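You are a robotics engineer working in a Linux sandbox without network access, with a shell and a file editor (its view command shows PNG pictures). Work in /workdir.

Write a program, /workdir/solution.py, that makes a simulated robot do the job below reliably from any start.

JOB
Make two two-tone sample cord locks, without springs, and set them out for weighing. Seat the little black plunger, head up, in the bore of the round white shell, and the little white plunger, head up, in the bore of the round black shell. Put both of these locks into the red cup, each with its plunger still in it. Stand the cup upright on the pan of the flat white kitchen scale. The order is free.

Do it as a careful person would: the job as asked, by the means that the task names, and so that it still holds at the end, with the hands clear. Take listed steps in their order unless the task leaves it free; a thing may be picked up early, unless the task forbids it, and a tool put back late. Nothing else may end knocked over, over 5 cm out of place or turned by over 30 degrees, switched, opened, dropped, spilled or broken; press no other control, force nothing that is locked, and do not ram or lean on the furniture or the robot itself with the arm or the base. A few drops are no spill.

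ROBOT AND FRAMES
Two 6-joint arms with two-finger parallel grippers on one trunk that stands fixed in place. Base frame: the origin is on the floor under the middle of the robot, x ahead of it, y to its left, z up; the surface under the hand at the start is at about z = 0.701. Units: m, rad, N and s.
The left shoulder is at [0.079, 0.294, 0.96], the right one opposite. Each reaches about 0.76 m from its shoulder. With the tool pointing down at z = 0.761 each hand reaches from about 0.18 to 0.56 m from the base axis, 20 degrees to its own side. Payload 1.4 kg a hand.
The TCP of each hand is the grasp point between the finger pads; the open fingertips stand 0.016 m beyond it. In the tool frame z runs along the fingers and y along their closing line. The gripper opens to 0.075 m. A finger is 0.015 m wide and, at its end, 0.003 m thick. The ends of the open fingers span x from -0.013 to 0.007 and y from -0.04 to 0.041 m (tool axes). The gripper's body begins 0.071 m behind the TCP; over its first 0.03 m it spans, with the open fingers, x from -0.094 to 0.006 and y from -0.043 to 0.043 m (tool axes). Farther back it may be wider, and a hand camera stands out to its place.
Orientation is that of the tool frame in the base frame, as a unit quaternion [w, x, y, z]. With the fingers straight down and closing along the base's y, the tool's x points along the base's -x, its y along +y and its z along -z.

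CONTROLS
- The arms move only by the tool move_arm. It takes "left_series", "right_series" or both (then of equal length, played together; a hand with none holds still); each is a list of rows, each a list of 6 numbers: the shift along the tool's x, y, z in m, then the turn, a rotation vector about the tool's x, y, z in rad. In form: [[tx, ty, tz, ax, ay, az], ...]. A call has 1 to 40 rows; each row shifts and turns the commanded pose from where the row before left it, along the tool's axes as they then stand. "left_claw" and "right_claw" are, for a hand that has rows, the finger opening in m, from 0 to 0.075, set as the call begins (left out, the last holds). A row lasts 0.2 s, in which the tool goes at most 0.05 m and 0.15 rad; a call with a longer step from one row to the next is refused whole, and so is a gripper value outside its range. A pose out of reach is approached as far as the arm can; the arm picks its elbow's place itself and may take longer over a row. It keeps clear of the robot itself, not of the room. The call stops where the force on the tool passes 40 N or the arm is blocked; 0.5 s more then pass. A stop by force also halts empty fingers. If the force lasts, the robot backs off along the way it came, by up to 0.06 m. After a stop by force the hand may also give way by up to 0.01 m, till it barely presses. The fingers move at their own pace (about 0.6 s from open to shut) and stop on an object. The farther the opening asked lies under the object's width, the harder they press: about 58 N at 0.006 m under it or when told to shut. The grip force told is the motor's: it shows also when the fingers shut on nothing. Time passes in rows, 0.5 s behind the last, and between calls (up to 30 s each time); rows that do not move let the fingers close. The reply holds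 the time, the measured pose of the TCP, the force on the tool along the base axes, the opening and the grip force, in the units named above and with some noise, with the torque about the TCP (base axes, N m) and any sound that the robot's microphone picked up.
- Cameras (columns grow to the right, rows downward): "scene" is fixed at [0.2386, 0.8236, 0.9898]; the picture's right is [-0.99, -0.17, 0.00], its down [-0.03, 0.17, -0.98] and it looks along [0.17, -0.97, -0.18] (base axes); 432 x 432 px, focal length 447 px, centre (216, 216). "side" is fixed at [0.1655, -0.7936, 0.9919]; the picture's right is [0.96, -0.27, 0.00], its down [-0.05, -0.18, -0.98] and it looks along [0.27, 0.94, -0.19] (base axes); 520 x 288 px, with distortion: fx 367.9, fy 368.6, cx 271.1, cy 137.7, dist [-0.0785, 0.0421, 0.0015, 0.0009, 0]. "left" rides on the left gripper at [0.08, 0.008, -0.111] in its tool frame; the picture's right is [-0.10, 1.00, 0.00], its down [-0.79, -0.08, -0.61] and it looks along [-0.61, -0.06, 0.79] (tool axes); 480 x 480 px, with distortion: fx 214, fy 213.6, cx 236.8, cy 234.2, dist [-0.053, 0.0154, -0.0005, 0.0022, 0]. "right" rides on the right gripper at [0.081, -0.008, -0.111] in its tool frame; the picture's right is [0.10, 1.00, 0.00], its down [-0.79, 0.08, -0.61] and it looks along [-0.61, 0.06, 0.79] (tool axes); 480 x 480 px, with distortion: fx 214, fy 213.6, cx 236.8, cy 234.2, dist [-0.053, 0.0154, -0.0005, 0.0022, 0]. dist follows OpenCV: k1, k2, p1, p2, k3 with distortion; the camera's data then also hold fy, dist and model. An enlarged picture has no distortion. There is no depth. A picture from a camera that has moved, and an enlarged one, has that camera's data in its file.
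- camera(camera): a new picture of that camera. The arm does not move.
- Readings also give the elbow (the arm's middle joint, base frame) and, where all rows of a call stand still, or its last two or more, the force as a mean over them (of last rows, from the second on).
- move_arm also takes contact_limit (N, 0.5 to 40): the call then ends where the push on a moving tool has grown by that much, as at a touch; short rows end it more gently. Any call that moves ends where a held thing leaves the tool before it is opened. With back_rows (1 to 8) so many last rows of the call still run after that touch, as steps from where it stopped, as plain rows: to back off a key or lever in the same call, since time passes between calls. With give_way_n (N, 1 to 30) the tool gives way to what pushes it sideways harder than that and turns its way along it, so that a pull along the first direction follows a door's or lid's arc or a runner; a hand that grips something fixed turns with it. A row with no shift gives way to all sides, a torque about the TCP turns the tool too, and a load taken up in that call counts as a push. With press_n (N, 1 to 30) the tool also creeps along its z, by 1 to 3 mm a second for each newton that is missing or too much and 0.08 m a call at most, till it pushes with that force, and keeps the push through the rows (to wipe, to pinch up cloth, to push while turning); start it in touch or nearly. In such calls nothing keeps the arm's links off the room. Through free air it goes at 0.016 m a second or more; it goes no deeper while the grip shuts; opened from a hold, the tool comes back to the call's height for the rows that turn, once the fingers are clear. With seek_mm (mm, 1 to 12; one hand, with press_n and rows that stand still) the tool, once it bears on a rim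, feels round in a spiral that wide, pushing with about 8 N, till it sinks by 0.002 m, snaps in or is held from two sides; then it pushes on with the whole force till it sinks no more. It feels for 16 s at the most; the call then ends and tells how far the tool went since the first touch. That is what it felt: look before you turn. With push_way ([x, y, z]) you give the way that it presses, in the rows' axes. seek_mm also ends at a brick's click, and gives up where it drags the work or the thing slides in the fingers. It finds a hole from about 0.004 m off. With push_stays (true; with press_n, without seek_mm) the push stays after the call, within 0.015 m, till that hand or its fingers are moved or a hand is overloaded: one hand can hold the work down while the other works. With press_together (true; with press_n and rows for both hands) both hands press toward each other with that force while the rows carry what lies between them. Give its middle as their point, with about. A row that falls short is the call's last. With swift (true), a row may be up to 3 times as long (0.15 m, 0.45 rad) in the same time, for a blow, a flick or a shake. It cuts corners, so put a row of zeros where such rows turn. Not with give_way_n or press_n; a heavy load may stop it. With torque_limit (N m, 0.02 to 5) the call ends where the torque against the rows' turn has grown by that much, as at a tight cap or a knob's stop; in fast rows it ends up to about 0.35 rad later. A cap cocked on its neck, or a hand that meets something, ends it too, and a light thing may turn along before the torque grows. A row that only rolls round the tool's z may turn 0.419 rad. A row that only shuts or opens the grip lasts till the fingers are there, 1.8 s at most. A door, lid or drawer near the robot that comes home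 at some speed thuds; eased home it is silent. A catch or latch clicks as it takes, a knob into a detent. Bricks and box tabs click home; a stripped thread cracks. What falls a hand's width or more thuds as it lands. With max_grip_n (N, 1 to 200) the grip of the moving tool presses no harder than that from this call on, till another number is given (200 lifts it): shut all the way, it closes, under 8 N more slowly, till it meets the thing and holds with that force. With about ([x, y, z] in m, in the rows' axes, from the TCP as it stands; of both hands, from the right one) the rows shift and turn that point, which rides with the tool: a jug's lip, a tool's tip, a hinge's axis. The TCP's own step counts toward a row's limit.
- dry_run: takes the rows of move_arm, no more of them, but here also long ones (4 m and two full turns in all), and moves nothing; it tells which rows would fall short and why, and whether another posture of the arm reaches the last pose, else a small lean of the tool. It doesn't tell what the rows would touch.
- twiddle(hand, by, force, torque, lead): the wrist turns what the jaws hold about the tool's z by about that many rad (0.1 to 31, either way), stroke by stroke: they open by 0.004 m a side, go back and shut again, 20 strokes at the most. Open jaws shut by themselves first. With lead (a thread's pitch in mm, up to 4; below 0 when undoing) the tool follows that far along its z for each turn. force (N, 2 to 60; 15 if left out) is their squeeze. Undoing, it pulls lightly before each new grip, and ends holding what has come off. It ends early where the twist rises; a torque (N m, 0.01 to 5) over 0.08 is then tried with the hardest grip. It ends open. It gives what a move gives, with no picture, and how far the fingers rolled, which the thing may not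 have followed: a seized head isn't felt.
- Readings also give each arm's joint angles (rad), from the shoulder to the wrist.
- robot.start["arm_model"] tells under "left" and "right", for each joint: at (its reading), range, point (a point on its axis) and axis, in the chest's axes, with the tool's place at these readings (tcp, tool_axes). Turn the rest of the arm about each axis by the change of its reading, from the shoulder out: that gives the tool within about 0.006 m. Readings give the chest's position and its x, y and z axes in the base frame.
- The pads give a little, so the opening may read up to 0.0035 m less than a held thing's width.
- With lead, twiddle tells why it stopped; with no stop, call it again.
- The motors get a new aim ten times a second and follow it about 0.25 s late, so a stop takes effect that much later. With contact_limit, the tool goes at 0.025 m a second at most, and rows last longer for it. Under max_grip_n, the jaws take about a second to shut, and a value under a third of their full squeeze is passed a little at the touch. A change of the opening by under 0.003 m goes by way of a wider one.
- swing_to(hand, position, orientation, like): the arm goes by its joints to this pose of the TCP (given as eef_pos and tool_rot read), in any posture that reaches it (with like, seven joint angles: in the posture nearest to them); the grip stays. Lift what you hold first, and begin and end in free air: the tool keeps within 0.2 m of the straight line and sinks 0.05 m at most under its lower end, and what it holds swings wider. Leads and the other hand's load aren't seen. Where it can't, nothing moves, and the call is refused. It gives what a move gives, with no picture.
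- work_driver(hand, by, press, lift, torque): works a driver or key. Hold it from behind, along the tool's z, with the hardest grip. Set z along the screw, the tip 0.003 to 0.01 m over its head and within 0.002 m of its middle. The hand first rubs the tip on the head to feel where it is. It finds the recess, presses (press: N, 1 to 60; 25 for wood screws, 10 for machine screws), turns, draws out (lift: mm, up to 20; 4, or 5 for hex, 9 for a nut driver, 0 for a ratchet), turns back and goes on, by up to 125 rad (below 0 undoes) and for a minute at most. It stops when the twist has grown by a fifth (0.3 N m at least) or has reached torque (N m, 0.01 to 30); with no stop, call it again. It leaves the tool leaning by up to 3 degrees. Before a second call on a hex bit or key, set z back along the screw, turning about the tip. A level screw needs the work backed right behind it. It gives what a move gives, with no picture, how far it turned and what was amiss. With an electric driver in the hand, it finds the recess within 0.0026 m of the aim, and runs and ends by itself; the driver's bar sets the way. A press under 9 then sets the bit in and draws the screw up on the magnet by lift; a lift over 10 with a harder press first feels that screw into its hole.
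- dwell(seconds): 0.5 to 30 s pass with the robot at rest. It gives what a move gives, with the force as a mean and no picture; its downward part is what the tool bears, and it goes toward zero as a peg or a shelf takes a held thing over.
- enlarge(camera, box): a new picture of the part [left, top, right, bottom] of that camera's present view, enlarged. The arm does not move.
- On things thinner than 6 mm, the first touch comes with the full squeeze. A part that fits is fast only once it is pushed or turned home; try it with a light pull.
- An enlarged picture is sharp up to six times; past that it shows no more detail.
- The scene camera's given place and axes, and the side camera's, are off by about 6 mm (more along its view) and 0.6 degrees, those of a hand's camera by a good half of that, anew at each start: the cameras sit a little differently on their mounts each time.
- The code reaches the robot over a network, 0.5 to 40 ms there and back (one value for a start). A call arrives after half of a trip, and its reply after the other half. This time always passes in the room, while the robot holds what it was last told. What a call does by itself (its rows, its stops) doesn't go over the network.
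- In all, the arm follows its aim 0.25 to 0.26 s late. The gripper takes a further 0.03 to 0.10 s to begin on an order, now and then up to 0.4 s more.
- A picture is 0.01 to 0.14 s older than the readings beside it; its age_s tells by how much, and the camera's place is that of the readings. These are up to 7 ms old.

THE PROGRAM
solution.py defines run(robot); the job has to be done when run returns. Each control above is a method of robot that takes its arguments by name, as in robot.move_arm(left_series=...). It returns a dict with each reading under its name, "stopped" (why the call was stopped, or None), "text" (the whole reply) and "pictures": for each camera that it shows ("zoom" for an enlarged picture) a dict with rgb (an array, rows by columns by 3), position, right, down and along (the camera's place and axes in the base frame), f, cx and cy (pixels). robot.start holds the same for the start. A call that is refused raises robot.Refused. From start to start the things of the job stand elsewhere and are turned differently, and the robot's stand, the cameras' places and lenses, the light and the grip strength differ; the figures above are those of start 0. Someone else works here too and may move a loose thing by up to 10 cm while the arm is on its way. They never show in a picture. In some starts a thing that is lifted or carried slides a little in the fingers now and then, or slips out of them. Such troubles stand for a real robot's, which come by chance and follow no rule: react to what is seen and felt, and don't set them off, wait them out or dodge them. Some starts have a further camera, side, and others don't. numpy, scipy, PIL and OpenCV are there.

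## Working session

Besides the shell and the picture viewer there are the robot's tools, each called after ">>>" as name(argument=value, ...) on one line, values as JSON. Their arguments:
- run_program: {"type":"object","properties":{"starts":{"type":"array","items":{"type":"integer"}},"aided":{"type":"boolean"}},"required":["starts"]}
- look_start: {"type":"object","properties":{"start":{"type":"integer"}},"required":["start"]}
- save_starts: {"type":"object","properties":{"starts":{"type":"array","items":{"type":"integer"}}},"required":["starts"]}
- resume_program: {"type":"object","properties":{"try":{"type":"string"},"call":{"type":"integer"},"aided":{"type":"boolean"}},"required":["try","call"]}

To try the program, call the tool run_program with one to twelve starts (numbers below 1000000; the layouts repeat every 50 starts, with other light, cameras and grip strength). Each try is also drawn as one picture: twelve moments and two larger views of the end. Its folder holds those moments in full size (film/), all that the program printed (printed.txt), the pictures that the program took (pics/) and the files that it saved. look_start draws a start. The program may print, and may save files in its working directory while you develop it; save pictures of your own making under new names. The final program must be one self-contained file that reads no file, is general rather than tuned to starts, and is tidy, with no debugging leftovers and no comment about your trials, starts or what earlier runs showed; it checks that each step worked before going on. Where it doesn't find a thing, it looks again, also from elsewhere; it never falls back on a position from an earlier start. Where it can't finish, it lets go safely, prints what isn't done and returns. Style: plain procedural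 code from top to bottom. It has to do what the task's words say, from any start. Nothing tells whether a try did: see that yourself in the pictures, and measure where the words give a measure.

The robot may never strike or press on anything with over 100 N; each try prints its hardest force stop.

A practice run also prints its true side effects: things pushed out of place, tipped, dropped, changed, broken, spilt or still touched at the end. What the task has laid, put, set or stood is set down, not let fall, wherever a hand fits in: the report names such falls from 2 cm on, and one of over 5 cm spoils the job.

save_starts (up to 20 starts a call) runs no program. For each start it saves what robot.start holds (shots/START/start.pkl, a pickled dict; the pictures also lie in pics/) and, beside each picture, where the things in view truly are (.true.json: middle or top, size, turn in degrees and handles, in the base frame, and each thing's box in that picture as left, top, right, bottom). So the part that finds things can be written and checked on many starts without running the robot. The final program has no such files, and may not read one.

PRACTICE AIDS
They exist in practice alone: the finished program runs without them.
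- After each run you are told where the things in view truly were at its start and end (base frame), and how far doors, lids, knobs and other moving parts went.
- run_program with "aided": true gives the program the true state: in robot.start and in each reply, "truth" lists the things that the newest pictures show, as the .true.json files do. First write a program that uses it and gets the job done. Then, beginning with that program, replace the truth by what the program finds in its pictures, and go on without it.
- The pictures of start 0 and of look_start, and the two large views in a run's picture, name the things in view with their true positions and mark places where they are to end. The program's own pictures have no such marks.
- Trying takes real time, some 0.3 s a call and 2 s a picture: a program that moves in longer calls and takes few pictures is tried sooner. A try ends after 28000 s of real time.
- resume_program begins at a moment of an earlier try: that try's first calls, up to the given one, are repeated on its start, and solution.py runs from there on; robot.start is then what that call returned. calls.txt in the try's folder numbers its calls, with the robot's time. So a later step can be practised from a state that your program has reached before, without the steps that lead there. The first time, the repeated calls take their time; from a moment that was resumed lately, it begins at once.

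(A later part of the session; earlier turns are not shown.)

```bash
cd /workdir/dev; cat src/70_parts.py src/80_run.py
```

```text
# ---------------------------------------------------------------- handling the small parts

STANDS = {"plunger": PEG_HEIGHT / 2, "shell": BALL_BELOW}  # a part's middle over the ground
GRIP_AT = {"plunger": -0.0005, "shell": -0.002}  # the fingertips over its middle
WIDTH = {"plunger": 2 * PEG, "shell": 2 * BALL}
OPENING = 0.03
GENTLE_GRIP, GRIP = 5, 15  # N; a part that still stands on the mat is gripped gently
TILTS = (-0.3, -0.1, 0.1, 0.3, 0.5, 0.7)
STEEP_TILTS = (-0.2, -0.1, 0.0, 0.1, 0.2, 0.3)  # with the fingers near plumb, the soft arm pushes straight down


def grip_point(kind, place):
    return np.r_[place[:2], TABLE + STANDS[kind] + GRIP_AT[kind]]


def part_stance(job, arm, name, tilt):
    held = [arm["held"]["name"]] if arm["held"] else []
    return best_stance(arm, grip_point(name[0], job["parts"][name]["place"]), tilt, obstacles(job, name, *held))


def easiest(job, cost_of, tilts=TILTS):
    """The arm and the tilt for which something costs least, as (cost, arm, tilt)."""
    return cheapest((cost_of(arm, tilt) + 0.2 * arm["parked"], arm, tilt) for arm in job["arms"] for tilt in tilts)


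def held_place(arm):
    place, axes = pose(arm)
    return place + axes @ arm["held"]["middle"]


def carrying(arm, target, goal, up=UP):
    """The stance, turned like a target as nearly as may be, in which the held thing stands upright with its middle at a goal."""
    axes = tool_axes(*target[3:])
    axes = turn(np.cross(axes @ arm["held"]["axis"], up)) @ axes
    return stance_of(goal - axes @ arm["held"]["middle"], axes)


def still_held(job, arm):
    """Whether the hand still holds its part; if not, the part is taken to lie under it."""
    if arm["held"] is None:
        return False
    name = arm["held"]["name"]
    job["parts"][name]["place"] = np.r_[held_place(arm)[:2], TABLE + STANDS[name[0]]]
    if arm["opening"] < 0.6 * WIDTH[name[0]]:
        log(job, "LOST", name, arm["opening"], held_place(arm))
        truth(job, arm)
        job["parts"][name]["near"] = None
        arm["held"] = None
    return arm["held"] is not None


def lift(job, arm, height, **options):
    return go(job, arm, shifted(stance(arm), height * UP), stride=0.015, **options)


def look_round(job, arm, picture):
    """Notes anew what a near picture shows of the things that are in the hand's way."""
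    note_obstacles(job, picture, near=True)
    if job["cup"] is not None and np.linalg.norm((job["cup"]["place"] - picture["eye"])[:2]) < 0.25:
        note_cup(job, arm, picture)


def measure_hand(job, arm):
    """Corrects the camera's place on the tool by where it sees the open fingertips against the bare mat."""
    for aside in (0.0, 0.1, -0.1, 0.2):
        spot = free_spot(job, [arm], 0.03, arm["points"][0] * [0, 0.3, 0] + [0.36, aside, 0])
        _, target = best_stance(arm, spot + 0.05 * UP, 0.0, obstacles(job))
        travel(job, arm, shifted(target, -0.03 * heading(target[3])), claw=OPENING)
        shifts = []
        for opening in (0.022, 0.033, OPENING):
            open_fingers(job, arm, opening)
            shifts.append(find_fingertips(arm, close_up(job, arm, tool_to_camera(arm, np.array([0.003, 0.0, TIP])))))
        log(job, "HAND", arm["hand"], spot, [shift if shift is None else (1000 * shift).round(1) for shift in shifts])
        if all(shift is not None for shift in shifts) and np.ptp(shifts, axis=0).max() < 0.0035:
            arm.update(eye=arm["eye"] - arm["eye_axes"] @ np.mean(shifts, axis=0), measured=True)
            return True
    return False


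def ready(job, arm):
    """Makes way for an arm, and measures its hand before its first use."""
    take_turn(job, arm)
    return arm["measured"] or measure_hand(job, arm)


def come_over(job, arm, name, tilt):
    """Brings the hand over a part and finds the part from there. Returns the stance for working at it, or None."""
    if not ready(job, arm):
        return None
    skip, claw = ([arm["held"]["name"]], {}) if arm["held"] else ([], {"claw": OPENING})
    rise = HOVER if job["parts"][name]["near"] == arm["hand"] else HIGH
    for _ in range(5):
        before = job["parts"][name]["place"]
        cost, target = part_stance(job, arm, name, tilt)
        log(job, "over", arm["hand"], name, rise, cost, target)
        if cost == np.inf or not travel(job, arm, hovering(target, rise), *skip, **claw) or skip and not still_held(job, arm):
            return None
        found = look_again(job, arm, job["parts"][name], 0.012)
        if rise == HIGH or not found:
            picture = wide_view(job, arm)
            found = found or note_parts(job, arm, picture, [name], before)
            look_round(job, arm, picture)
        if not found and rise == HIGH:
            del job["parts"][name]
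            return None
        job["parts"][name]["near"] = arm["hand"] if found else None
        shift = (job["parts"][name]["place"] - before) * [1, 1, 0]
        if np.linalg.norm(shift) > 0.02: log(job, "MOVED", name, shift * 1000)
        if found and rise == HOVER and np.linalg.norm(shift) < 0.02:
            return shifted(target, shift)
        rise = HOVER if found else HIGH
    return None


def steer(job, arm, part, target, height, slack):
    """Steers the open fingertips by sight to a height over a part's middle."""
    for step in range(9):
        goal = part["place"] + height * part["up"]
        miss = (goal - stance(arm)[:3]) @ tool_axes(target[3])
        log(job, "  miss", miss * 1000, part["up"] * 57, part["share"])
        if np.all(np.abs(miss) < np.array(slack) * (1 + 0.12 * step)):
            return True
        far = np.linalg.norm(miss) > 0.02
        if not (go(job, arm, np.r_[goal + 0.008 * far * UP, target[3:]], stride=0.015) and look_again(job, arm, part, 0.008)):
            break
    return False


def grip(job, arm, part, target):
    """Closes in on a part by sight and shuts the fingers on it; on anything else they open again."""
    height, width = GRIP_AT[part["kind"]], WIDTH[part["kind"]]
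    if not steer(job, arm, part, target, height, (0.0025, 0.0015, 0.002)):
        return False
    open_fingers(job, arm, width + 0.008)
    if look_again(job, arm, part) and steer(job, arm, part, target, height, (0.0018, 0.0013, 0.0012)):
        shut_fingers(job, arm, GENTLE_GRIP)
        log(job, "  grip", arm["opening"] * 1000)
        if -0.0035 < arm["opening"] - width < 0.0015:
            return True
    open_fingers(job, arm, OPENING)
    return False


def pick_up(job, arm, name, tilt):
    """Picks a part up, and measures how it sits in the fingers."""
    target = come_over(job, arm, name, tilt)
    if target is None:
        return False
    part = job["parts"][name]
    if not grip(job, arm, part, target):
        lift(job, arm, HOVER)
        return False
    place, axes = pose(arm)
    arm["held"] = {"name": name, "middle": (part["place"] - place) @ axes * [1, 0, 1], "axis": part["up"] @ axes}
    if name[0] == "plunger":
        arm["held"]["axis"] = unit(arm["held"]["axis"] * [1, 0, 1])
    lift(job, arm, 0.02)
    if pose(arm)[0][2] - place[2] < 0.008:
        log(job, "STUCK", name)
        open_fingers(job, arm, OPENING)
        lift(job, arm, HOVER)
        return False
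    shut_fingers(job, arm, GRIP)
    truth(job, arm, "lifted")
    return still_held(job, arm) and measure_held(job, arm)


def touch_down(job, arm):
    """Lowers the held thing until it bears on the ground."""
    for _ in range(4):
        before = stance(arm)[2]
        press_down(job, arm, UP, 2, 6)
        log(job, "  sank", 1000 * (before - stance(arm)[2]), held_place(arm) * 1000)
        if before - stance(arm)[2] < 0.006:
            break


def set_down(job, arm, spot):
    """Stands the held part on the mat."""
    name = arm["held"]["name"]
    tilt = np.arctan2(-arm["held"]["axis"][0], -arm["held"]["axis"][2])
    _, target = best_stance(arm, grip_point(name[0], spot), tilt, obstacles(job, name))
    target = carrying(arm, target, spot + STANDS[name[0]] * UP)
    log(job, "set down", name, target)
    travel(job, arm, shifted(target, 0.025 * UP), name)
    if still_held(job, arm):
        lift(job, arm, -0.01)
        touch_down(job, arm)
        truth(job, arm, "down")
        job["parts"][name]["near"] = arm["hand"]
        still_held(job, arm)
    open_fingers(job, arm, OPENING)
    lift(job, arm, HOVER)
    truth(job, arm, "set")


def free_hands(job):
    """Stands what a hand still holds on a free spot."""
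    for arm in job["arms"]:
        if still_held(job, arm):
            set_down(job, arm, free_spot(job, [arm], BALL, held_place(arm), arm["held"]["name"]))


def shift_part(job, name):
    """Stands a part where both arms reach it with ease."""
    spot = free_spot(job, job["arms"], BALL, job["parts"][name]["place"], name)
    there = lambda arm, tilt: best_stance(arm, grip_point(name[0], spot), tilt, obstacles(job, name))[0]
    cost, arm, tilt = easiest(job, lambda arm, tilt: part_stance(job, arm, name, tilt)[0] + there(arm, tilt) + 2 * tilt ** 2)
    log(job, "SHIFT", name, spot, cost, arm["hand"], tilt)
    job["patience"] += 2
    if pick_up(job, arm, name, tilt):
        set_down(job, arm, spot)


def follow_shell(job, arm, shell, reach):
    """Measures the place of a shell that the held plunger partly hides."""
    picture = look_at(job, arm, shell["place"])
    axis = shell["up"] @ picture["axes"]
    middle, share = find_outline(picture, lambda place: shell_outline(place, axis, True), in_camera(picture, shell["place"]), reach, (1.0,))
    trace("follow %.2f" % share, picture, shell_outline(middle, axis, True))
    if share > 0.5:
        shell["place"] = in_room(picture, middle)
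    return share > 0.5


def enter_bore(job, arm, shell, target):
    """Steers the held plunger over a shell's bore and lowers it in, a few millimetres between one look and the next."""
    over = lambda gap: shell["place"] + (BALL_ABOVE + gap + PEG_HEIGHT / 2) * shell["up"]
    at = lambda gap: carrying(arm, target, over(gap), shell["up"])
    miss = lambda: (held_place(arm) - over(0.0)) @ turn(np.cross(UP, shell["up"])) @ tool_axes(target[3])
    go(job, arm, at(0.014), stride=0.015)
    if not (still_held(job, arm) and measure_held(job, arm) and look_again(job, arm, shell)):
        return False
    for step in range(8):
        go(job, arm, *[at(0.011)] * (step > 0), at(0.002), stride=0.005)
        if not (still_held(job, arm) and follow_shell(job, arm, shell, 0.006)):
            return False
        log(job, "  bore miss", miss() * 1000)
        if np.linalg.norm(miss()[:2]) < 0.0011 + 0.0001 * step:
            break
    else:
        return False
    log(job, "  OVER", step, (miss() * 1000).round(1), rel(job, arm, target[3]))
    depth, wiggle = miss()[2], 0.0
    for _ in range(6):
        start, end = stance(arm), shifted(stance(arm), over(-min(max(depth, -0.001) + 0.0045, 0.007)) - held_place(arm))
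        asides = [wiggle * heading(target[3] + step * np.pi / 2) for step in range(5)] + [np.zeros(3)]
        go(job, arm, *[shifted(start + (end - start) * (step + 1) / 6, aside) for step, aside in enumerate(asides)], free=False)
        seen = still_held(job, arm) and follow_shell(job, arm, shell, 0.006)
        log(job, "  IN", seen, arm["held"] and (miss() * 1000).round(1), rel(job, arm, target[3]))
        if not seen or np.linalg.norm(miss()[:2]) > 0.0035 or miss()[2] > 0.0052:
            break
        depth, wiggle = miss()[2], 0.0012 * (miss()[2] - depth < 0.0015)
    let_off(job, arm)
    return seen and miss()[2] > 0.003 + max(0.0, 2 * np.linalg.norm(miss()[:2]) - 0.003)


def enter_plunger(job, tone):
    """Puts the plunger of the other tone into the bore of the shell of this one."""
    shell, plunger = ("shell", tone), ("plunger", OTHER[tone])
    costs = lambda arm, tilt: [part_stance(job, arm, name, tilt)[0] for name in (shell, plunger)]
    cost, arm, tilt = easiest(job, lambda arm, tilt: np.dot(costs(arm, tilt), [1.0, 0.5]) + 12 * tilt ** 2, STEEP_TILTS)
    log(job, "SEAT", tone, cost, arm["hand"], tilt)
    if cost > job["patience"]:
        middle = free_spot(job, job["arms"], BALL, job["parts"][shell]["place"], shell)
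        return shift_part(job, max((shell, plunger), key=lambda name: np.linalg.norm((job["parts"][name]["place"] - middle)[:2])))
    if job["parts"][shell]["near"] != arm["hand"] and come_over(job, arm, shell, tilt) is None:
        return
    if not pick_up(job, arm, plunger, tilt):
        return
    for _ in range(4):
        target = come_over(job, arm, shell, tilt)
        if target is None:
            return
        if enter_bore(job, arm, job["parts"][shell], target):
            open_fingers(job, arm, OPENING)
            lift(job, arm, 0.02)
            log(job, "  LET GO", rel(job, arm, target[3]))
            del job["parts"][plunger]
            job["stages"][tone] = "entered"
            job["parts"][shell]["up"] = UP
            return
        lift(job, arm, 0.025)
        if not still_held(job, arm):
            return


def push_home(job, tone):
    """Pushes a plunger down in its shell with the shut fingertips until it snaps in."""
    name = ("shell", tone)
    cost, arm, tilt = easiest(job, lambda arm, tilt: part_stance(job, arm, name, tilt)[0] + 12 * tilt ** 2, STEEP_TILTS)
    log(job, "PUSH", name, cost, arm["hand"], tilt)
    if cost > job["patience"] + 2:
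        return shift_part(job, name)
    target = come_over(job, arm, name, tilt)
    if target is None:
        return
    lock = job["parts"][name]
    at = lambda height: np.r_[lock["place"] + height * UP, target[3:]]
    aside = lambda: np.linalg.norm((stance(arm)[:3] - lock["place"])[:2])
    stand_still(job, arm, 4, **{arm["hand"] + "_claw": 0.003})
    pushed = False
    for _ in range(3):
        if job["snapped"] or pushed or not steer(job, arm, lock, target, 0.023, (0.0015, 0.0012, 0.003)):
            break
        go(job, arm, at(0.011), stride=0.002, free=False)
        for force in (5, 10, 15):
            if job["snapped"] or not look_again(job, arm, lock) or aside() > 0.003:
                break
            bear_down(job, arm, UP, force)
            pushed = force == 15
            log(job, "  pushed", force, (1000 * (stance(arm)[:3] - lock["place"]) @ tool_axes(target[3])).round(1), rel(job, arm, target[3]))
        log(job, "  ended", (1000 * (stance(arm)[:3] - lock["place"]) @ tool_axes(target[3])).round(1))
        let_off(job, arm)
        lift(job, arm, 0.015)
        if not look_again(job, arm, lock, 0.012):
            break
    log(job, "  SNAPPED", job["snapped"], rel(job, arm, target[3]))
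    travel(job, arm, hovering(target), claw=OPENING)
    if not job["snapped"] and note_parts(job, arm, wide_view(job, arm), [("plunger", OTHER[tone])], lock["place"]):
        job["stages"][tone] = "apart"
    elif pushed:
        job["stages"][tone] = "seated"


# ---------------------------------------------------------------- the job

def start_job(robot):
    job = {"robot": robot, "reply": robot.start, "arms": [make_arm(robot.start, hand) for hand in HANDS],
           "parts": {}, "cup": None, "scale": None,
           "bowls": np.zeros((0, 4)), "box": np.zeros((0, 4)), "bare": np.zeros(GRID.shape[:2], bool),
           "filled": {},  # the locks in the cup, by their shells' tones, and where in it they stand
           "stages": dict.fromkeys(OTHER, "apart"), "snapped": False, "loose": False, "weighed": False,
           "patience": 0}  # how awkward a stance may be before things are shifted to make it easier
    for arm in job["arms"]:
        mount_camera(arm, robot.start["pictures"][arm["hand"]])
    return job


def make_lock(job, tone):
    """Takes the lock with the shell of this tone, step by step, from wherever it has got to into the cup."""
    shell, plunger = ("shell", tone), ("plunger", OTHER[tone])
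    job.update(patience=1.5, snapped=False)
    for _ in range(12):
        free_hands(job)
        if job["snapped"]:
            job["stages"][tone] = "seated"
            job["parts"].pop(plunger, None)
        if tone in job["filled"] or not known(job, shell):
            return
        if job["stages"][tone] == "apart" and not known(job, plunger):
            job["stages"][tone] = "entered"  # if it is nowhere else, it may have fallen into the bore
        if job["stages"][tone] == "apart":
            enter_plunger(job, tone)
        elif job["stages"][tone] == "entered":
            push_home(job, tone)
        elif known(job, "cup"):
            put_in_cup(job, tone)
        else:
            return


def do_job(job):
    survey(job)
    for _ in range(2):
        for tone in OTHER:
            make_lock(job, tone)
        free_hands(job)
        if known(job, "cup"):
            look_into_cup(job)
        if len(job["filled"]) == 2:
            break
    for _ in range(5):
        if not job["weighed"] and known(job, "cup") and known(job, "scale"):
            job["weighed"] = cup_to_scale(job)


def run(robot):
    job = start_job(robot)
    try:
        do_job(job)
    except robot.Refused as refusal:
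        print("The robot refused a move:", refusal)
    except TimeoutError: print("CAP"); return  # DBG
    finally: dump()  # DBG
    for arm in job["arms"]:
        if arm["held"]:
            touch_down(job, arm)
            open_fingers(job, arm, OPENING)
        park(job, arm)
    for tone in OTHER:
        if tone not in job["filled"]:
            print(f"Not done: the lock with the {tone} shell is not in the cup.")
    if job["loose"]:
        print("Not done: a plunger seems to lie loose in the cup.")
    if not job["weighed"]:
        print("Not done: the cup is not seen to stand on the scale's pan.")
```

```bash
cd /workdir/dev; cat src/75_cup.py src/60_plan.py
```

```text
# ---------------------------------------------------------------- filling and moving the cup

CUP_FLOOR = 0.002
CUP_SPOTS = ((0.012, 0.55), (-0.011, 0.27))  # how far beyond the cup's middle each lock goes, and the tilt that fits there
CUP_REACH = 0.046  # how deep under the rim the fingers can take a lock's middle
PINCH_DEPTH, PINCH_ROLL = 0.017, 0.16


def filling_stance(job, arm, name):
    """The stance in which a lock stands in the cup, across from the lock that is already there."""
    others = [spot for tone, spot in job["filled"].items() if tone != name[1]]
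    ahead, tilt = CUP_SPOTS[len(others)]
    floor = np.r_[job["cup"]["place"][:2], TABLE + CUP_HEIGHT - CUP_REACH + GRIP_AT["shell"]]
    yaws = [yaw for yaw in yaws_at(arm, floor) if all(np.linalg.norm(ahead * heading(yaw) - spot) > 0.0215 for spot in others)]
    targets = [np.r_[floor + ahead * heading(yaw), yaw, tilt, 0.0] for yaw in yaws]
    return best_of(arm, targets, obstacles(job, "cup", name)) if targets else (np.inf, None)


def find_cup(job, arm):
    """Finds the cup from near by, and tells how far it is from where it was thought to be."""
    before = job["cup"]["place"]
    cup = measure_cup(job, arm, before)
    if cup is not None and cup["share"] > 0.6:
        job["cup"] = cup
    elif not note_cup(job, arm, wide_view(job, arm)):
        log(job, "NO CUP")
        job["cup"] = None
        return np.inf
    log(job, "  cup", job["cup"]["place"] * 1000, job["cup"]["up"] * 57, job["cup"]["share"])
    return np.linalg.norm((job["cup"]["place"] - before)[:2])


def put_in_cup(job, tone):
    """Lowers a lock into the cup as far as the fingers fit, and lets it go there."""
    name = ("shell", tone)
    ahead, tilt = CUP_SPOTS[len(job["filled"])]
    cost, arm, tilt = easiest(job, lambda arm, tilt: 0.5 * part_stance(job, arm, name, tilt)[0] + filling_stance(job, arm, name)[0], [tilt])
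    log(job, "FILL", tone, cost, arm["hand"], tilt)
    if cost > job["patience"] + 1:
        if min(filling_stance(job, arm, name)[0] for arm in job["arms"]) < job["patience"]:
            return shift_part(job, name)
        job["patience"] += 2
        return move_cup(job, free_spot(job, job["arms"], CUP, job["cup"]["place"], "cup"))
    if not pick_up(job, arm, name, tilt):
        return
    for _ in range(3):
        _, target = filling_stance(job, arm, name)
        if target is None or not travel(job, arm, shifted(target, (CUP_REACH + 0.03) * UP), name) or not still_held(job, arm):
            return
        moved = find_cup(job, arm)
        if moved == np.inf:
            return
        if moved < 0.02:
            break
    spot = ahead * heading(target[3])
    at = lambda depth: carrying(arm, target, job["cup"]["place"] + spot - depth * job["cup"]["up"], job["cup"]["up"])
    go(job, arm, at(-0.018), at(0.012), stride=0.015)
    if not still_held(job, arm) or find_cup(job, arm) > 0.01:
        return lift(job, arm, HOVER)
    go(job, arm, at(0.022), at(CUP_REACH), stride=0.008)
    log(job, "  depth", (1000 * (job["cup"]["place"] + spot - held_place(arm)) @ tool_axes(target[3])).round(1))
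    truth(job, arm, "low")
    open_fingers(job, arm, WIDTH["shell"] + 0.005)
    lift(job, arm, CUP_HEIGHT + 0.015)
    truth(job, arm, "out")
    job["filled"][tone] = spot
    del job["parts"][name]


def peering_stance(job, arm, point):
    """A stance from which the hand's camera looks steeply down on a point."""
    choices = []
    for slant in (0.0, 0.1, 0.2, 0.3):
        for spin in np.arange(-1.8, 1.81, 0.3):
            axes = tool_axes(bearing(arm, point), slant) @ turn([0, 0, spin])
            target = stance_of(point - axes @ (arm["eye"] + [0, 0, 0.24]), axes)
            choices.append((stance_cost(arm, target, hand_balls(OPENING), obstacles(job), 0.0) + 20 * slant ** 2, target))
    return cheapest(choices)


def look_into_cup(job):
    """Notes which locks are in the cup, if a camera can get over it."""
    floor = lambda: job["cup"]["place"] - (CUP_HEIGHT - CUP_FLOOR - BALL_BELOW) * job["cup"]["up"]
    for _ in range(3):
        cost, arm, _ = easiest(job, lambda arm, _: peering_stance(job, arm, floor())[0], [None])
        if cost == np.inf:
            return
        take_turn(job, arm)
        log(job, "PEER", cost, arm["hand"])
        travel(job, arm, peering_stance(job, arm, floor())[1], claw=OPENING)
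        moved = find_cup(job, arm)
        if moved == np.inf:
            return
        if moved < 0.035:
            picture = close_up(job, arm, (floor() - camera_pose(arm)[0]) @ camera_pose(arm)[1], 110)
            trace("peer", picture, shell_outline(in_camera(picture, floor()), UP))
            truth(job, arm, "peer")
            tones, job["loose"] = shells_in_cup(picture, floor(), job["cup"]["up"])
            pickle.dump((picture, floor(), job["cup"]["up"]), open("peer.pkl", "wb"))  # DBG
            return


def pan_middle(job):
    return job["scale"]["middle"] + 0.018 * heading(job["scale"]["yaw"])


def ground_under(job, place):
    """The height of the scale's top if a place is over the scale, else that of the table."""
    inside = job["scale"] and np.all(np.abs((place - job["scale"]["middle"]) @ turn([0, 0, job["scale"]["yaw"]]))[:2] < [SCALE_LENGTH / 2, SCALE_WIDTH / 2])
    return TABLE + SCALE_HEIGHT * bool(inside)


def pinch_stance(place, yaw, tilt, side):
    """The stance in which the fingers hold the side wall of a cup whose rim's middle is at a place."""
    wall = side * (CUP - PINCH_DEPTH * np.tan(PINCH_ROLL) - 0.001) * heading(yaw + np.pi / 2)
    return np.r_[place + wall + 0.008 * np.sin(tilt) * heading(yaw) - PINCH_DEPTH * UP, yaw, tilt, -side * PINCH_ROLL]


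def plan_cup_move(job, spot, arms):
    """The arm and the two stances for taking the cup to a spot, as (cost, arm, first, second)."""
    things = [obstacles(job, "cup"), obstacles(job, "cup", "scale")]
    rims = [np.r_[place[:2], ground_under(job, place) + CUP_HEIGHT] for place in (job["cup"]["place"], spot)]
    choices = []
    for arm in arms:
        for tilt in (0.3, 0.5, 0.65, 0.75, 0.85, 0.92):
            for side in (-1, 1):
                ends = [best_of(arm, [pinch_stance(rim, yaw, tilt, side) for yaw in yaws_at(arm, rim)[4:-4]], near, HOVER) for rim, near in zip(rims, things)]
                choices.append((ends[0][0] + ends[1][0] + 2 * tilt ** 2, arm, ends[0][1], ends[1][1]))
    return cheapest(choices)


def holds_cup(job, arm):
    """Whether the hand's camera sees red where the wall of the held cup should be."""
    picture, held = wide_view(job, arm), arm["held"]
    rings = [ring(held["middle"] - depth * held["axis"], held["axis"], CUP - 0.16 * depth, np.linspace(-0.5, 0.5, 9), arm["eye"] - held["middle"])[0]
             for depth in (0.012, 0.018, 0.024)]
    across, down = np.clip(np.round(pixels(picture, tool_to_camera(arm, np.vstack(rings)))).astype(int), 0, 479).T
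    red = (shades(np.log(picture["rgb"][down, across] + 4.0))[2] > 0.4).mean()
    trace("holds %.2f" % red, picture, [(tool_to_camera(arm, points), points) for points in rings])
    log(job, "  holds", float(red))
    job["cup"]["place"] = held_place(arm)
    return red > 0.6


def pinch_cup(job, arm, target):
    """Takes the cup by its side wall."""
    pinch = lambda: pinch_stance(job["cup"]["place"], *target[3:5], -np.sign(target[5]))
    if not travel(job, arm, hovering(target, HIGH), claw=OPENING) or find_cup(job, arm) > 0.035:
        return False
    if not go(job, arm, shifted(pinch(), 0.06 * UP)) or find_cup(job, arm) > 0.012:
        return False
    go(job, arm, shifted(pinch(), 0.035 * UP), pinch(), stride=0.012)
    log(job, "  pinch miss", (1000 * (pinch() - stance(arm))[:3] @ tool_axes(target[3])).round(1))
    middle = job["cup"]["place"] + tool_axes(target[3])[:, 1] * ((stance(arm) - pinch())[:3] @ tool_axes(target[3])[:, 1])
    shut_fingers(job, arm, GRIP)
    log(job, "  pinched", arm["opening"] * 1000)
    place, axes = pose(arm)
    arm["held"] = {"name": "cup", "middle": (middle - place) @ axes, "axis": job["cup"]["up"] @ axes}
    truth(job, arm, "pinched")
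    return True


def move_cup(job, spot, arms=None):
    """Stands the cup on a spot."""
    cost, arm, first, second = plan_cup_move(job, spot, arms or job["arms"])
    log(job, "MOVE CUP", spot, cost, arm["hand"], first, second)
    if cost == np.inf:
        return
    if not (ready(job, arm) and pinch_cup(job, arm, first)):
        return
    rim = np.r_[spot[:2], ground_under(job, spot) + CUP_HEIGHT]
    lift(job, arm, 0.028 + max(0.0, ground_under(job, spot) - ground_under(job, job["cup"]["place"])))
    truth(job, arm, "cup lifted")
    if holds_cup(job, arm):
        travel(job, arm, carrying(arm, second, rim + 0.028 * UP), "cup")
        truth(job, arm, "cup over")
    if holds_cup(job, arm):
        lift(job, arm, -0.01)
        touch_down(job, arm)
        truth(job, arm, "cup down")
        job["cup"]["place"] = held_place(arm)
    open_fingers(job, arm, OPENING)
    here = stance(arm)
    go(job, arm, shifted(here, 0.035 * UP - 0.012 * heading(here[3])), shifted(here, HIGH * UP - 0.04 * heading(here[3])), stride=0.015)
    truth(job, arm, "cup set")


def view_scale(job, arm):
    """Looks at the scale from high up, and tells whether the cup stands upright on its pan."""
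    take_turn(job, arm)
    way = bearing(arm, pan_middle(job))
    views = [np.r_[pan_middle(job)[:2] - back * heading(way)[:2], TABLE + 0.19, way, tilt, 0.0] for back, tilt in ((0.1, 0.6), (0.16, 0.6), (0.22, 0.6))]
    view = next((view for view in views if inverse(arm, *stance_pose(view), margin=0.08) is not None), None)
    if view is None:
        return False
    swing(job, arm, view, claw=0.075)
    picture = wide_view(job, arm)
    note_obstacles(job, picture, near=True)
    seen = note_scale(job, picture)
    if not note_cup(job, arm, picture):
        return False
    off = (job["cup"]["place"] - CUP_HEIGHT * job["cup"]["up"] - pan_middle(job)) @ turn([0, 0, job["scale"]["yaw"]])
    log(job, "  OFF", seen, (off * 1000).round(), job["cup"]["up"] * 57)
    return np.abs(off[:2]).max() < 0.035 and off[2] > -0.011 and job["cup"]["up"][2] > 0.98


def cup_to_scale(job):
    """Stands the cup on the scale's pan, and tells whether it is then seen to stand there."""
    def spot(arm):
        away = (pan_middle(job) - arm["points"][0]) * [1, 1, 0]
        return pan_middle(job) - unit(away) * np.clip(np.linalg.norm(away) - 0.6, 0.0, 0.02)

    cost, arm, _, second = cheapest(plan_cup_move(job, spot(arm), [arm]) for arm in job["arms"])
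    log(job, "SCALE", cost, arm["hand"], second)
    if cost == np.inf:
        move_cup(job, free_spot(job, job["arms"], CUP, job["cup"]["place"], "cup"))
        return False
    if view_scale(job, arm):
        return True
    move_cup(job, spot(arm), [arm])
    return view_scale(job, arm)


# ---------------------------------------------------------------- choosing stances and ways

# The hand as balls (x, y, z, radius) in the tool's frame; a finger's y counts from its pad.
FINGER_BALLS = np.array([[0.0, 0.002, 0.01, 0.007], [-0.008, 0.003, -0.008, 0.014], [-0.005, 0.01, -0.03, 0.013],
                         [-0.035, 0.008, -0.033, 0.015], [-0.004, 0.018, -0.048, 0.013], [-0.04, 0.018, -0.05, 0.013],
                         [-0.08, 0.018, -0.052, 0.013]])
BODY_BALLS = np.array([[-0.008, 0.03, -0.08, 0.015], [-0.045, 0.03, -0.08, 0.015], [-0.08, 0.03, -0.08, 0.015],
                       [-0.03, 0.0, -0.135, 0.048], [0.05, 0.0, -0.13, 0.012], [0.094, 0.004, -0.127, 0.016]])
HOVER, HIGH = 0.04, 0.09  # heights from which the hand looks at a thing; the second clears all that stands on the table
BEAM_FRONT, BEAM_TOP = 0.158, 0.868  # the robot's own cross beam


def hand_balls(opening):
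    half = np.vstack([FINGER_BALLS + [0, opening / 2, 0, 0], BODY_BALLS])
    return np.vstack([half, half * [1, -1, 1, 1]])


def held_balls(held):
    if held is None:
        return np.zeros((0, 4))
    if held["name"] != "cup":
        return np.array([[*held["middle"], BALL]])
    rings = [ring(held["middle"] - depth * held["axis"], held["axis"], radius, np.arange(0, 6.2, 0.52), held["middle"])[0]
             for depth, radius in ((0.008, CUP - 0.008), (0.032, CUP - 0.011), (CUP_HEIGHT - 0.008, CUP - 0.014))]
    return np.column_stack([np.vstack(rings), np.full(36, 0.008)])


def obstacles(job, *skip):
    """What stands on the table, as upright cylinders (x, y, radius, height), but for the named things."""
    things = [job["bowls"], job["box"]]
    things += [[[*part["place"][:2], 0.011, 0.02]] for name, part in job["parts"].items() if name not in skip]
    if job["cup"] is not None and "cup" not in skip:
        things.append([[*job["cup"]["place"][:2], CUP + 0.002, CUP_HEIGHT]])
    if job["scale"] is not None and "scale" not in skip:
        for along in np.linspace(-0.07, 0.07, 4):
            things += [[[*(job["scale"]["middle"] + turn([0, 0, job["scale"]["yaw"]]) @ [along, across, 0])[:2], 0.045, SCALE_HEIGHT + 0.002]]
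                       for across in (-0.045, 0.0, 0.045)]
    return np.vstack(things)


def clearance(place, axes, balls, things):
    """How far the hand is from the things and the table, and how far from the robot's beam."""
    middles, radii = place + balls[:, :3] @ axes.T, balls[:, 3]
    aside = np.linalg.norm(middles[:, None, :2] - things[:, :2], axis=2) - things[:, 2]
    above = middles[:, 2:] - TABLE - things[:, 3]
    gaps = np.hypot(np.maximum(aside, 0), np.maximum(above, 0)) + np.minimum(np.maximum(aside, above), 0) - radii[:, None]
    table = (middles[:, 2] - TABLE - radii)[balls[:, 2] < -0.04].min()
    beam = np.hypot(np.maximum(middles[:, 0] - BEAM_FRONT, 0), np.maximum(middles[:, 2] - BEAM_TOP, 0)) - radii
    return min(gaps.min(initial=1.0), table), beam.min()


def bearing(arm, place):
    away = place - arm["points"][0]
    return np.arctan2(away[1], away[0])


def hovering(target, rise=HOVER):
    """The stance over a target from which the camera sees the target past the fingers."""
    return shifted(target, rise * UP + (0.026 - 0.4 * rise) * heading(target[3]))


def stance_cost(arm, target, balls, things, rise=HIGH):
    """How awkward a stance is: near other things, near the arm's limits, or turned far from the arm's plane."""
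    place, axes = stance_pose(target)
    room, beam = clearance(place, axes, balls, things)
    if room < 0.004 or beam < 0.003:
        return np.inf
    q = inverse(arm, place, axes, margin=0.08)
    if q is None or inverse(arm, *stance_pose(hovering(target, rise)), q) is None:
        return np.inf
    crowded = 4 * max(0, 1 - room / 0.03) ** 2 + 4 * max(0, 1 - beam / 0.035) ** 2
    return crowded + 5 * max(0, 1.6 - q[2]) ** 2 + 3 * max(0, q[2] - 2.4) ** 2 + 0.4 * wrap(target[3] - bearing(arm, place)) ** 2


def cheapest(choices):
    return min(choices, key=lambda choice: choice[0])


def yaws_at(arm, point):
    return bearing(arm, point) + np.arange(-1.8, 1.81, 0.15)


def best_of(arm, targets, things, rise=HIGH):
    """The least awkward of some stances, as (cost, stance)."""
    balls = hand_balls(0.03)
    return cheapest((stance_cost(arm, target, balls, things, rise), target) for target in targets)


def best_stance(arm, point, tilt, things):
    return best_of(arm, [np.r_[point, yaw, tilt, 0.0] for yaw in yaws_at(arm, point)], things)


def free_spot(job, arms, radius, near, *skip):
    """A place on the bare mat, away from other things, that these arms reach with ease."""
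    things, places = obstacles(job, *skip), GRID[::5, ::5].reshape(-1, 2)
    bare = (ndimage.distance_transform_edt(job["bare"]) * CELL)[::5, ::5].ravel() - radius
    gaps = (np.linalg.norm(places[:, None] - things[:, :2], axis=2) - things[:, 2] - 0.6 * things[:, 3]).min(axis=1) - radius
    cost = 4 * np.maximum(0, 1 - bare / 0.025) ** 2 + 4 * np.maximum(0, 1 - gaps / 0.05) ** 2
    cost += (np.maximum(0, 0.33 + 1.5 * radius - places[:, 0]) / 0.05) ** 2 + np.linalg.norm(places - near[:2], axis=1)
    for arm in arms:
        cost += ((np.linalg.norm(places - arm["points"][0][:2], axis=1) - 0.35) / 0.1) ** 2
    return np.r_[places[cost.argmin()], TABLE]


def travel(job, arm, target, *skip, **options):
    """Takes the hand to a stance by the lowest way that is clear; an empty hand goes high."""
    here, things = stance(arm), obstacles(job, *skip)
    balls = np.vstack([hand_balls(max(arm["opening"], options.get("claw", 0.0))), held_balls(arm["held"])])
    needed = np.min([(0.028, 0.02), clearance(*stance_pose(here), balls, things), clearance(*stance_pose(target), balls, things)], axis=0) - 0.003
    lowest = 0.0 if arm["held"] or np.linalg.norm((target - here)[:3]) < 0.08 else 0.1
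    for height in np.arange(lowest, 0.21, 0.02):
        ends = [np.r_[end[:2], max(end[2], TABLE + height), end[3:]] for end in (here, target)]
        middle = (ends[0] + ends[1]) / 2
        for via in ([], [np.r_[max(middle[0], 0.35), middle[1:]]]):
            path = glide(arm, [ends[0], *via, ends[1], target])
            if path is not None and all(np.all(clearance(*forward(arm, q)[:2], balls, things) >= needed) for q in path):
                return follow(job, arm, path, **options)
    log(job, "NO WAY", here, target)
    return False


def swing(job, arm, target, **options):
    """Lifts the empty hand and takes it by its joints to a stance high over the table."""
    here = stance(arm)
    for out in (0.0, 0.04, 0.08):
        lift = glide(arm, [np.r_[here[:2] - out * heading(bearing(arm, here[:3]))[:2], max(here[2], TABLE + 0.17), here[3:]]])
        if lift is not None:
            break
    path = lift or [arm["q"]]
    return follow(job, arm, path + sweep(arm, path[-1], inverse(arm, *stance_pose(target))), **options)


def park(job, arm):
    side = np.sign(arm["points"][0][1])
    if not arm["parked"]:
        arm["parked"] = swing(job, arm, np.array([0.3, 0.4 * side, 0.95, 0.3 * side, 0.0, 0.0]))


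def take_turn(job, arm):
    """Gets the other arm out of the way."""
    for other in job["arms"]:
        if other is not arm:
            park(job, other)
```

```bash
cd /workdir/dev; cat src/50_scene.py src/65_search.py
```

```text
# ---------------------------------------------------------------- finding things in wide pictures

CELL = 0.002
CORNER = np.array([0.1, -0.5])
GRID = CORNER + CELL * np.stack(np.mgrid[:400, :500], axis=-1)


def top_view(picture, height):
    """A wide picture's colours (as logarithms) on a level plane, and which cells it shows."""
    local = in_camera(picture, np.dstack([GRID, np.full(GRID.shape[:2], TABLE + height)]))
    local[..., 2] = np.maximum(local[..., 2], 1e-3)
    across, down = np.moveaxis(pixels(picture, local).astype(np.float32), -1, 0)
    rgb = cv2.GaussianBlur(picture["rgb"].astype(np.float32), (0, 0), 0.5)
    colour = cv2.remap(rgb, across, down, cv2.INTER_LINEAR, borderMode=cv2.BORDER_REPLICATE)
    seen = cv2.remap(picture["open"].astype(np.uint8), across, down, cv2.INTER_NEAREST) > 0
    return cv2.GaussianBlur(np.log(colour + 4), (0, 0), 0.6), seen


def shades(colour):
    """Brightness, warmth and redness."""
    red, green, blue = np.moveaxis(colour, -1, 0)
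    return (red + green + blue) / 3, (red + green) / 2 - blue, red - green


def disc(radius):
    size = 2 * int(round(radius / CELL)) + 1
    return cv2.getStructuringElement(cv2.MORPH_ELLIPSE, (size, size))


def mean_within(values, radius):
    return cv2.filter2D(values.astype(np.float32), -1, disc(radius) / np.float32(disc(radius).sum()))


def greyish(colour, seen):
    """The cells that are light and grey, as the mat is."""
    light, warmth, redness = shades(colour)
    grey = seen & (np.abs(warmth) < 0.35) & (np.abs(redness) < 0.25)
    return grey & (light > np.percentile(light[grey], 90) - 0.8) if grey.any() else grey


def bare_mat(picture):
    """The cells that show smooth, light grey ground."""
    colour, seen = top_view(picture, 0.0)
    return greyish(colour, seen) & (np.hypot(*np.gradient(cv2.GaussianBlur(shades(colour)[0], (0, 0), 0.8))) < 0.035)


def small_blobs(picture, tone, height=0.008):
    """Small black or white things on grey ground, as (clearness, place), the clearest first."""
    colour, seen = top_view(picture, height)
    light, warmth, redness = shades(colour)
    grey = ndimage.binary_erosion(greyish(colour, seen))
    if not grey.any():
        return []
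    if tone == "black":
        usable = ndimage.binary_erosion(seen & (np.abs(warmth) < 0.45) & (np.abs(redness) < 0.3))
        level = -cv2.GaussianBlur(light, (0, 0), 0.8) / 0.55
    else:
        plain = seen & (np.abs(warmth - np.median(warmth[grey])) < 0.25) & (np.abs(redness - np.median(redness[grey])) < 0.2)
        usable = ndimage.binary_erosion(plain, iterations=2) & (cv2.morphologyEx(np.uint8(grey), cv2.MORPH_CLOSE, disc(0.01)) > 0)
        weight = usable * np.exp(light)
        level = cv2.GaussianBlur(warmth * weight, (0, 0), 1.2) / (cv2.GaussianBlur(weight, (0, 0), 1.2) + 1e-6) / 0.02
    peaks = usable & (level == cv2.dilate(np.where(usable, level, -np.inf).astype(np.float32), disc(0.004)))
    angles = np.linspace(0, 2 * np.pi, 24, endpoint=False)
    around = np.round(11 * np.column_stack([np.cos(angles), np.sin(angles)])).astype(int)
    blobs = []
    for cell in np.argwhere(peaks[12:-12, 12:-12]) + 12:
        spots = tuple((cell + around).T)
        ground = level[spots][grey[spots] & usable[spots]]
        rise = level[tuple(cell)] - np.percentile(ground, 85) if len(ground) >= 8 else 0.0
        if rise > 1:
            near = np.s_[cell[0] - 10:cell[0] + 11, cell[1] - 10:cell[1] + 11]
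            labels, _ = ndimage.label((level[near] > level[tuple(cell)] - 0.5 * rise) & usable[near])
            blob = labels == labels[10, 10]
            if 5 < blob.sum() < 170:
                blobs.append((min(rise, 3) * (len(ground) / seen[spots].sum()) ** 1.3, np.r_[GRID[near][blob].mean(axis=0), TABLE + height]))
    blobs.sort(key=lambda blob: -blob[0])
    return [blob for index, blob in enumerate(blobs) if all(np.linalg.norm(blob[1] - other[1]) > 0.012 for other in blobs[:index])]


def best_cell(score):
    cell = np.unravel_index(score.argmax(), score.shape)
    return float(score[cell]), GRID[cell]


def spot_bowl(picture):
    """How clearly the steel bowl's rim shows, and its middle."""
    colour, seen = top_view(picture, BOWL_HEIGHT)
    _, warmth, redness = shades(colour)
    likely = (mean_within(seen & (redness < -0.4), 0.09) < 0.01) & (mean_within(seen & (warmth > 0.4), 0.07) > 0.05)
    offsets = CELL * np.stack(np.mgrid[-60:61, -60:61], axis=-1)
    distance = np.linalg.norm(offsets, axis=2) + 1e-9
    field, found = edge_field(*np.gradient(colour, axis=(0, 1)), seen, 0.04, 1.0), []
    for radius in BOWL * np.arange(0.88, 1.1, 0.025):
        rim = np.exp(-0.5 * ((distance - radius) / CELL) ** 2)
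        kernels = [np.float32(part * rim / rim.sum()) for part in doubled(offsets / distance[..., None])]
        score = sum(cv2.filter2D(part, -1, kernel, borderType=cv2.BORDER_CONSTANT) for part, kernel in zip(field, kernels))
        found.append(best_cell(score * likely) + (radius,))
    return max(found, key=lambda match: match[0])


def spot_box(picture):
    """Places on which the blue box stands."""
    inside = True
    for height in (0.0, BOX_HEIGHT):
        colour, seen = top_view(picture, height)
        _, warmth, redness = shades(colour)
        blue = cv2.morphologyEx(np.uint8(seen & (redness < -0.5) & (warmth < -0.3)), cv2.MORPH_OPEN, disc(0.004)) > 0
        labels, count = ndimage.label(ndimage.binary_dilation(blue, iterations=15))
        hull = np.zeros(blue.shape, np.uint8)
        if count:
            largest = 1 + np.argmax(ndimage.sum(blue, labels, np.arange(1, count + 1)))
            cv2.fillConvexPoly(hull, cv2.convexHull(np.int32(np.argwhere(blue & (labels == largest))[:, ::-1])), 1)
        inside = inside & (hull > 0)
    return GRID[::5, ::5][inside[::5, ::5]]


def spot_cups(picture):
    """The middles of red things of the cup's size that stand on the mat, the likeliest first."""
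    colour, seen = top_view(picture, CUP_HEIGHT)
    _, warmth, redness = shades(colour)
    red = ndimage.binary_fill_holes(seen & (redness > 0.45) & (redness > 0.9 * warmth))
    grey = greyish(colour, seen)
    labels, count = ndimage.label(red)
    depth = ndimage.distance_transform_edt(red) * CELL
    cups = []
    for label in range(1, count + 1):
        blob = labels == label
        radius, middle = best_cell(depth * blob)
        if 0.5 * CUP < radius < 1.3 * CUP and blob.sum() * CELL ** 2 < 9 * CUP ** 2:
            around = ndimage.binary_dilation(blob, iterations=10) & ~blob & seen
            cups.append((grey[around].mean() - abs(radius / CUP - 1), np.r_[middle, TABLE + CUP_HEIGHT]))
    return sorted((cup for cup in cups if cup[0] > 0), key=lambda cup: -cup[0])


def rectangle(length, width, count):
    """Points and normals along the straight sides of a rectangle round the origin."""
    points, normals = [], []
    for normal in np.array([[1, 0], [0, 1], [-1, 0], [0, -1]]):
        side = normal[::-1] * np.linspace(-0.42, 0.42, count)[:, None] + normal / 2
        points.append(side * [length, width])
        normals.append(np.tile(normal, (count, 1)))
    return np.vstack(points), np.vstack(normals)


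def spot_scale(picture):
    """How clearly the scale shows, its middle, and the heading from its display to its pan.

    Each black spot is tried as the tare button, with the scale's edges and its grey display round it."""
    colour, seen = top_view(picture, SCALE_HEIGHT)
    field, light = edge_field(*np.gradient(colour, axis=(0, 1)), seen, 0.04, 1.5), shades(colour)[0]
    body, display = rectangle(SCALE_LENGTH, SCALE_WIDTH, 24), rectangle(0.024, 0.06, 10)
    points = np.vstack([body[0] - BUTTON, display[0] - [0, BUTTON[1]]])
    normals = np.vstack([body[1], display[1]])
    frames = np.array([display[0] + gap * display[1] - [0, BUTTON[1]] for gap in (-0.005, 0.006)])
    sizes = np.array([[along, across] for along in (0.92, 0.96, 1.0, 1.04, 1.08) for across in (0.94, 1.0, 1.06)])
    best = (0.0, None, 0.0)
    for _, button in small_blobs(picture, "black", SCALE_HEIGHT)[:12]:
        for yaw in np.arange(-np.pi, np.pi, 0.035):
            flat = turn([0, 0, yaw])[:2, :2]
            at = lambda values, spots: ndimage.map_coordinates(values, np.moveaxis((button[:2] + spots @ flat.T - CORNER) / CELL, -1, 0), order=0)
            inside, outside = at(light, frames)
            if np.mean((outside - inside > 0.08) & (outside - inside < 0.8)) > 0.5:
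                edges = sum(at(part, points * sizes[:, None]) * weights for part, weights in zip(field, doubled(normals @ flat.T)))
                best = max(best, (edges.mean(axis=1).max(), button - np.r_[flat @ BUTTON, 0], yaw), key=lambda match: match[0])
    return best


# ---------------------------------------------------------------- searching

# Stances from which a hand looks over the table: x, y toward its own side, z, yaw toward its own side, tilt.
OUTLOOKS = [(0.33, 0.14, 0.91, 0.0, 0.0), (0.46, 0.15, 0.91, 0.0, 0.5)]
FURTHER_OUTLOOKS = [(0.4, 0.0, 0.86, -0.5, 0.1), (0.33, 0.22, 0.85, -1.2, 0.1), (0.5, 0.05, 0.88, -0.4, 0.45), (0.42, 0.3, 0.88, 0.2, 0.1)]


def on_other_thing(job, place):
    things = obstacles(job, *job["parts"])
    return np.any(np.linalg.norm(things[:, :2] - place[:2], axis=1) < things[:, 2] - 0.012)


def note_obstacles(job, picture, near=False):
    """Notes the bowl, the box and the bare mat; what a near picture shows of them replaces what was known."""
    job["bare"] |= bare_mat(picture)
    box = [[*place, 0.012, BOX_HEIGHT] for place in spot_box(picture)]
    if near and box:
        cells = tuple(np.round((job["box"][:, :2] - CORNER) / CELL).astype(int).T)
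        job["box"] = job["box"][~(top_view(picture, 0.0)[1] & top_view(picture, BOX_HEIGHT)[1])[cells]]
    job["box"] = np.vstack([job["box"]] + box)
    score, middle, _ = spot_bowl(picture)
    if score > 0.4:
        others = job["bowls"][np.linalg.norm(job["bowls"][:, :2] - middle, axis=1) > 0.07 * near]
        job["bowls"] = np.vstack([others, [*middle, BOWL + 0.003, BOWL_HEIGHT]])
    log(job, " bowl ", score, job["bowls"][:, :2].tolist(), len(job["box"]))


def note_scale(job, picture, least=0.25):
    score, middle, yaw = spot_scale(picture)
    log(job, "  scale", score, middle, yaw)
    if score > least:
        job["scale"] = {"score": score, "middle": middle, "yaw": yaw}
    return score > least


def note_cup(job, arm, picture):
    for _, guess in spot_cups(picture)[:2]:
        cup = measure_cup(job, arm, guess)
        log(job, "cup", guess * 1000, cup and (cup["place"] * 1000, cup["up"] * 57, round(cup["share"], 2)))
        if cup and abs(cup["place"][2] - guess[2]) < 0.04:
            job["cup"] = cup
            return True
    return False


def note_parts(job, arm, picture, wanted, near=None):
    """Looks for the wanted parts among the blobs of a wide picture, and returns those that it finds."""
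    blobs = [(clearness, place) for tone in {tone for _, tone in wanted} for clearness, place in small_blobs(picture, tone)
             if clearness > 0.5 and not on_other_thing(job, place) and np.linalg.norm(place - picture["eye"]) < 0.5]
    if near is not None:
        blobs = [(clearness + 3 * (np.linalg.norm(place - near) < 0.04), place) for clearness, place in blobs if np.linalg.norm(place - near) < 0.16]
    found, tried = {}, []
    for _, place in sorted(blobs, key=lambda blob: -blob[0]):
        if len(tried) >= 5 + len(wanted) or all(name in found for name in wanted):
            break
        if any(np.linalg.norm(place - other) < 0.008 for other in tried):
            continue
        tried.append(place)
        part = examine(job, arm, place)
        log(job, "  blob", (place * 1000).round(), part and (part["kind"], part["tone"], (part["place"] * 1000).round(), round(float(part["share"]), 2), round(float(part["ratio"]), 2)))
        if part and (part["kind"], part["tone"]) in wanted:
            found.setdefault((part["kind"], part["tone"]), part)
    job["parts"].update(found)
    return found


def look_over(job, arm, outlook):
    side = np.sign(arm["points"][0][1])
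    x, y, z, yaw, tilt = outlook
    take_turn(job, arm)
    swing(job, arm, np.array([x, y * side, z, yaw * side, tilt, 0.0]), claw=0.075)
    return wide_view(job, arm)


def sighting_misses(values, arms, sightings, names):
    """How badly the sightings agree with some offsets of the joints and places of the things, in units of their noise."""
    offsets, spots = values[:12].reshape(2, 6), values[12:].reshape(-1, 2)
    misses = [values[:12] / 0.035]
    for index, q, name, thing in sightings:
        eye, axes = camera_pose(arms[index], q + offsets[index])
        height = CUP_HEIGHT if name == "cup" else STANDS[name[0]]
        miss, view = eye + axes @ thing["place"] - np.r_[spots[names.index(name)], TABLE + height], axes @ unit(thing["place"])
        misses.append((miss - 0.5 * view * (view @ miss)) / 0.003)
        if name == "cup":
            misses.append((axes @ thing["up"])[:2] / 0.017)
    return np.concatenate(misses)


def calibrate(job, sightings):
    """Finds the offsets of the joints with which all that the hands saw stands level on the table, each thing in one place."""
    names = list(dict.fromkeys(name for _, _, name, _ in sightings))
    spots = [(job["cup"] if name == "cup" else job["parts"][name])["place"][:2] for name in names]
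    values = np.concatenate([np.zeros(12)] + spots)
    for loss in ("soft_l1", "cauchy"):
        values = least_squares(sighting_misses, values, loss=loss, f_scale=2.0, x_scale=0.01, args=(job["arms"], sightings, names)).x
    for arm, offset in zip(job["arms"], values[:12].reshape(2, 6)):
        arm.update(offset=offset, q=arm["q"] + offset, aim=arm["aim"] + offset)
    log(job, "CALIBRATED", values[:12] * 57, np.sqrt(np.mean(sighting_misses(values, job["arms"], sightings, names)[12:] ** 2)), len(sightings))
    for index, q, name, thing in sorted(sightings, key=lambda sighting: sighting[3]["share"]):
        eye, axes = camera_pose(job["arms"][index], q + job["arms"][index]["offset"])
        thing = thing | {"place": eye + axes @ thing["place"], "up": axes @ thing["up"]}
        (job if name == "cup" else job["parts"])[name] = thing


def survey(job):
    """Looks over the whole table with both hands, and corrects their readings by what they see."""
    views, sightings = [], []
    for index, arm in list(enumerate(job["arms"]))[::-1]:
        for outlook in OUTLOOKS:
            picture = look_over(job, arm, outlook)
            views.append((arm, arm["q"], picture))
            note_obstacles(job, picture)
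            seen = {"cup": job["cup"]} if note_cup(job, arm, picture) else {}
            for name, thing in (seen | note_parts(job, arm, picture, PARTS)).items():
                if thing["share"] > 0.65:
                    sightings.append((index, arm["q"], name, thing | {"place": in_camera(picture, thing["place"]), "up": thing["up"] @ picture["axes"]}))
    calibrate(job, sightings)
    job.update(bowls=np.zeros((0, 4)), box=np.zeros((0, 4)), bare=np.zeros(GRID.shape[:2], bool))
    for arm, q, picture in views:
        picture["eye"], picture["axes"] = camera_pose(arm, q + arm["offset"])
        note_obstacles(job, picture)
        note_scale(job, picture, job["scale"]["score"] if job["scale"] else 0.25)


def search(job, name):
    """Looks for a part, the cup or the scale from one outlook after the other."""
    log(job, "SEARCH", name)
    for outlooks in (OUTLOOKS, FURTHER_OUTLOOKS):
        for arm in sorted(job["arms"], key=lambda arm: arm["parked"]):
            for outlook in outlooks:
                picture = look_over(job, arm, outlook)
                if name == "scale" and note_scale(job, picture) or name == "cup" and note_cup(job, arm, picture):
                    return True
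                if name in PARTS and note_parts(job, arm, picture, [name]):
                    return True
    return False


def known(job, name):
    """Whether a thing's place is known, after a search if need be."""
    return (name in job["parts"] if name in PARTS else job[name] is not None) or search(job, name)
```

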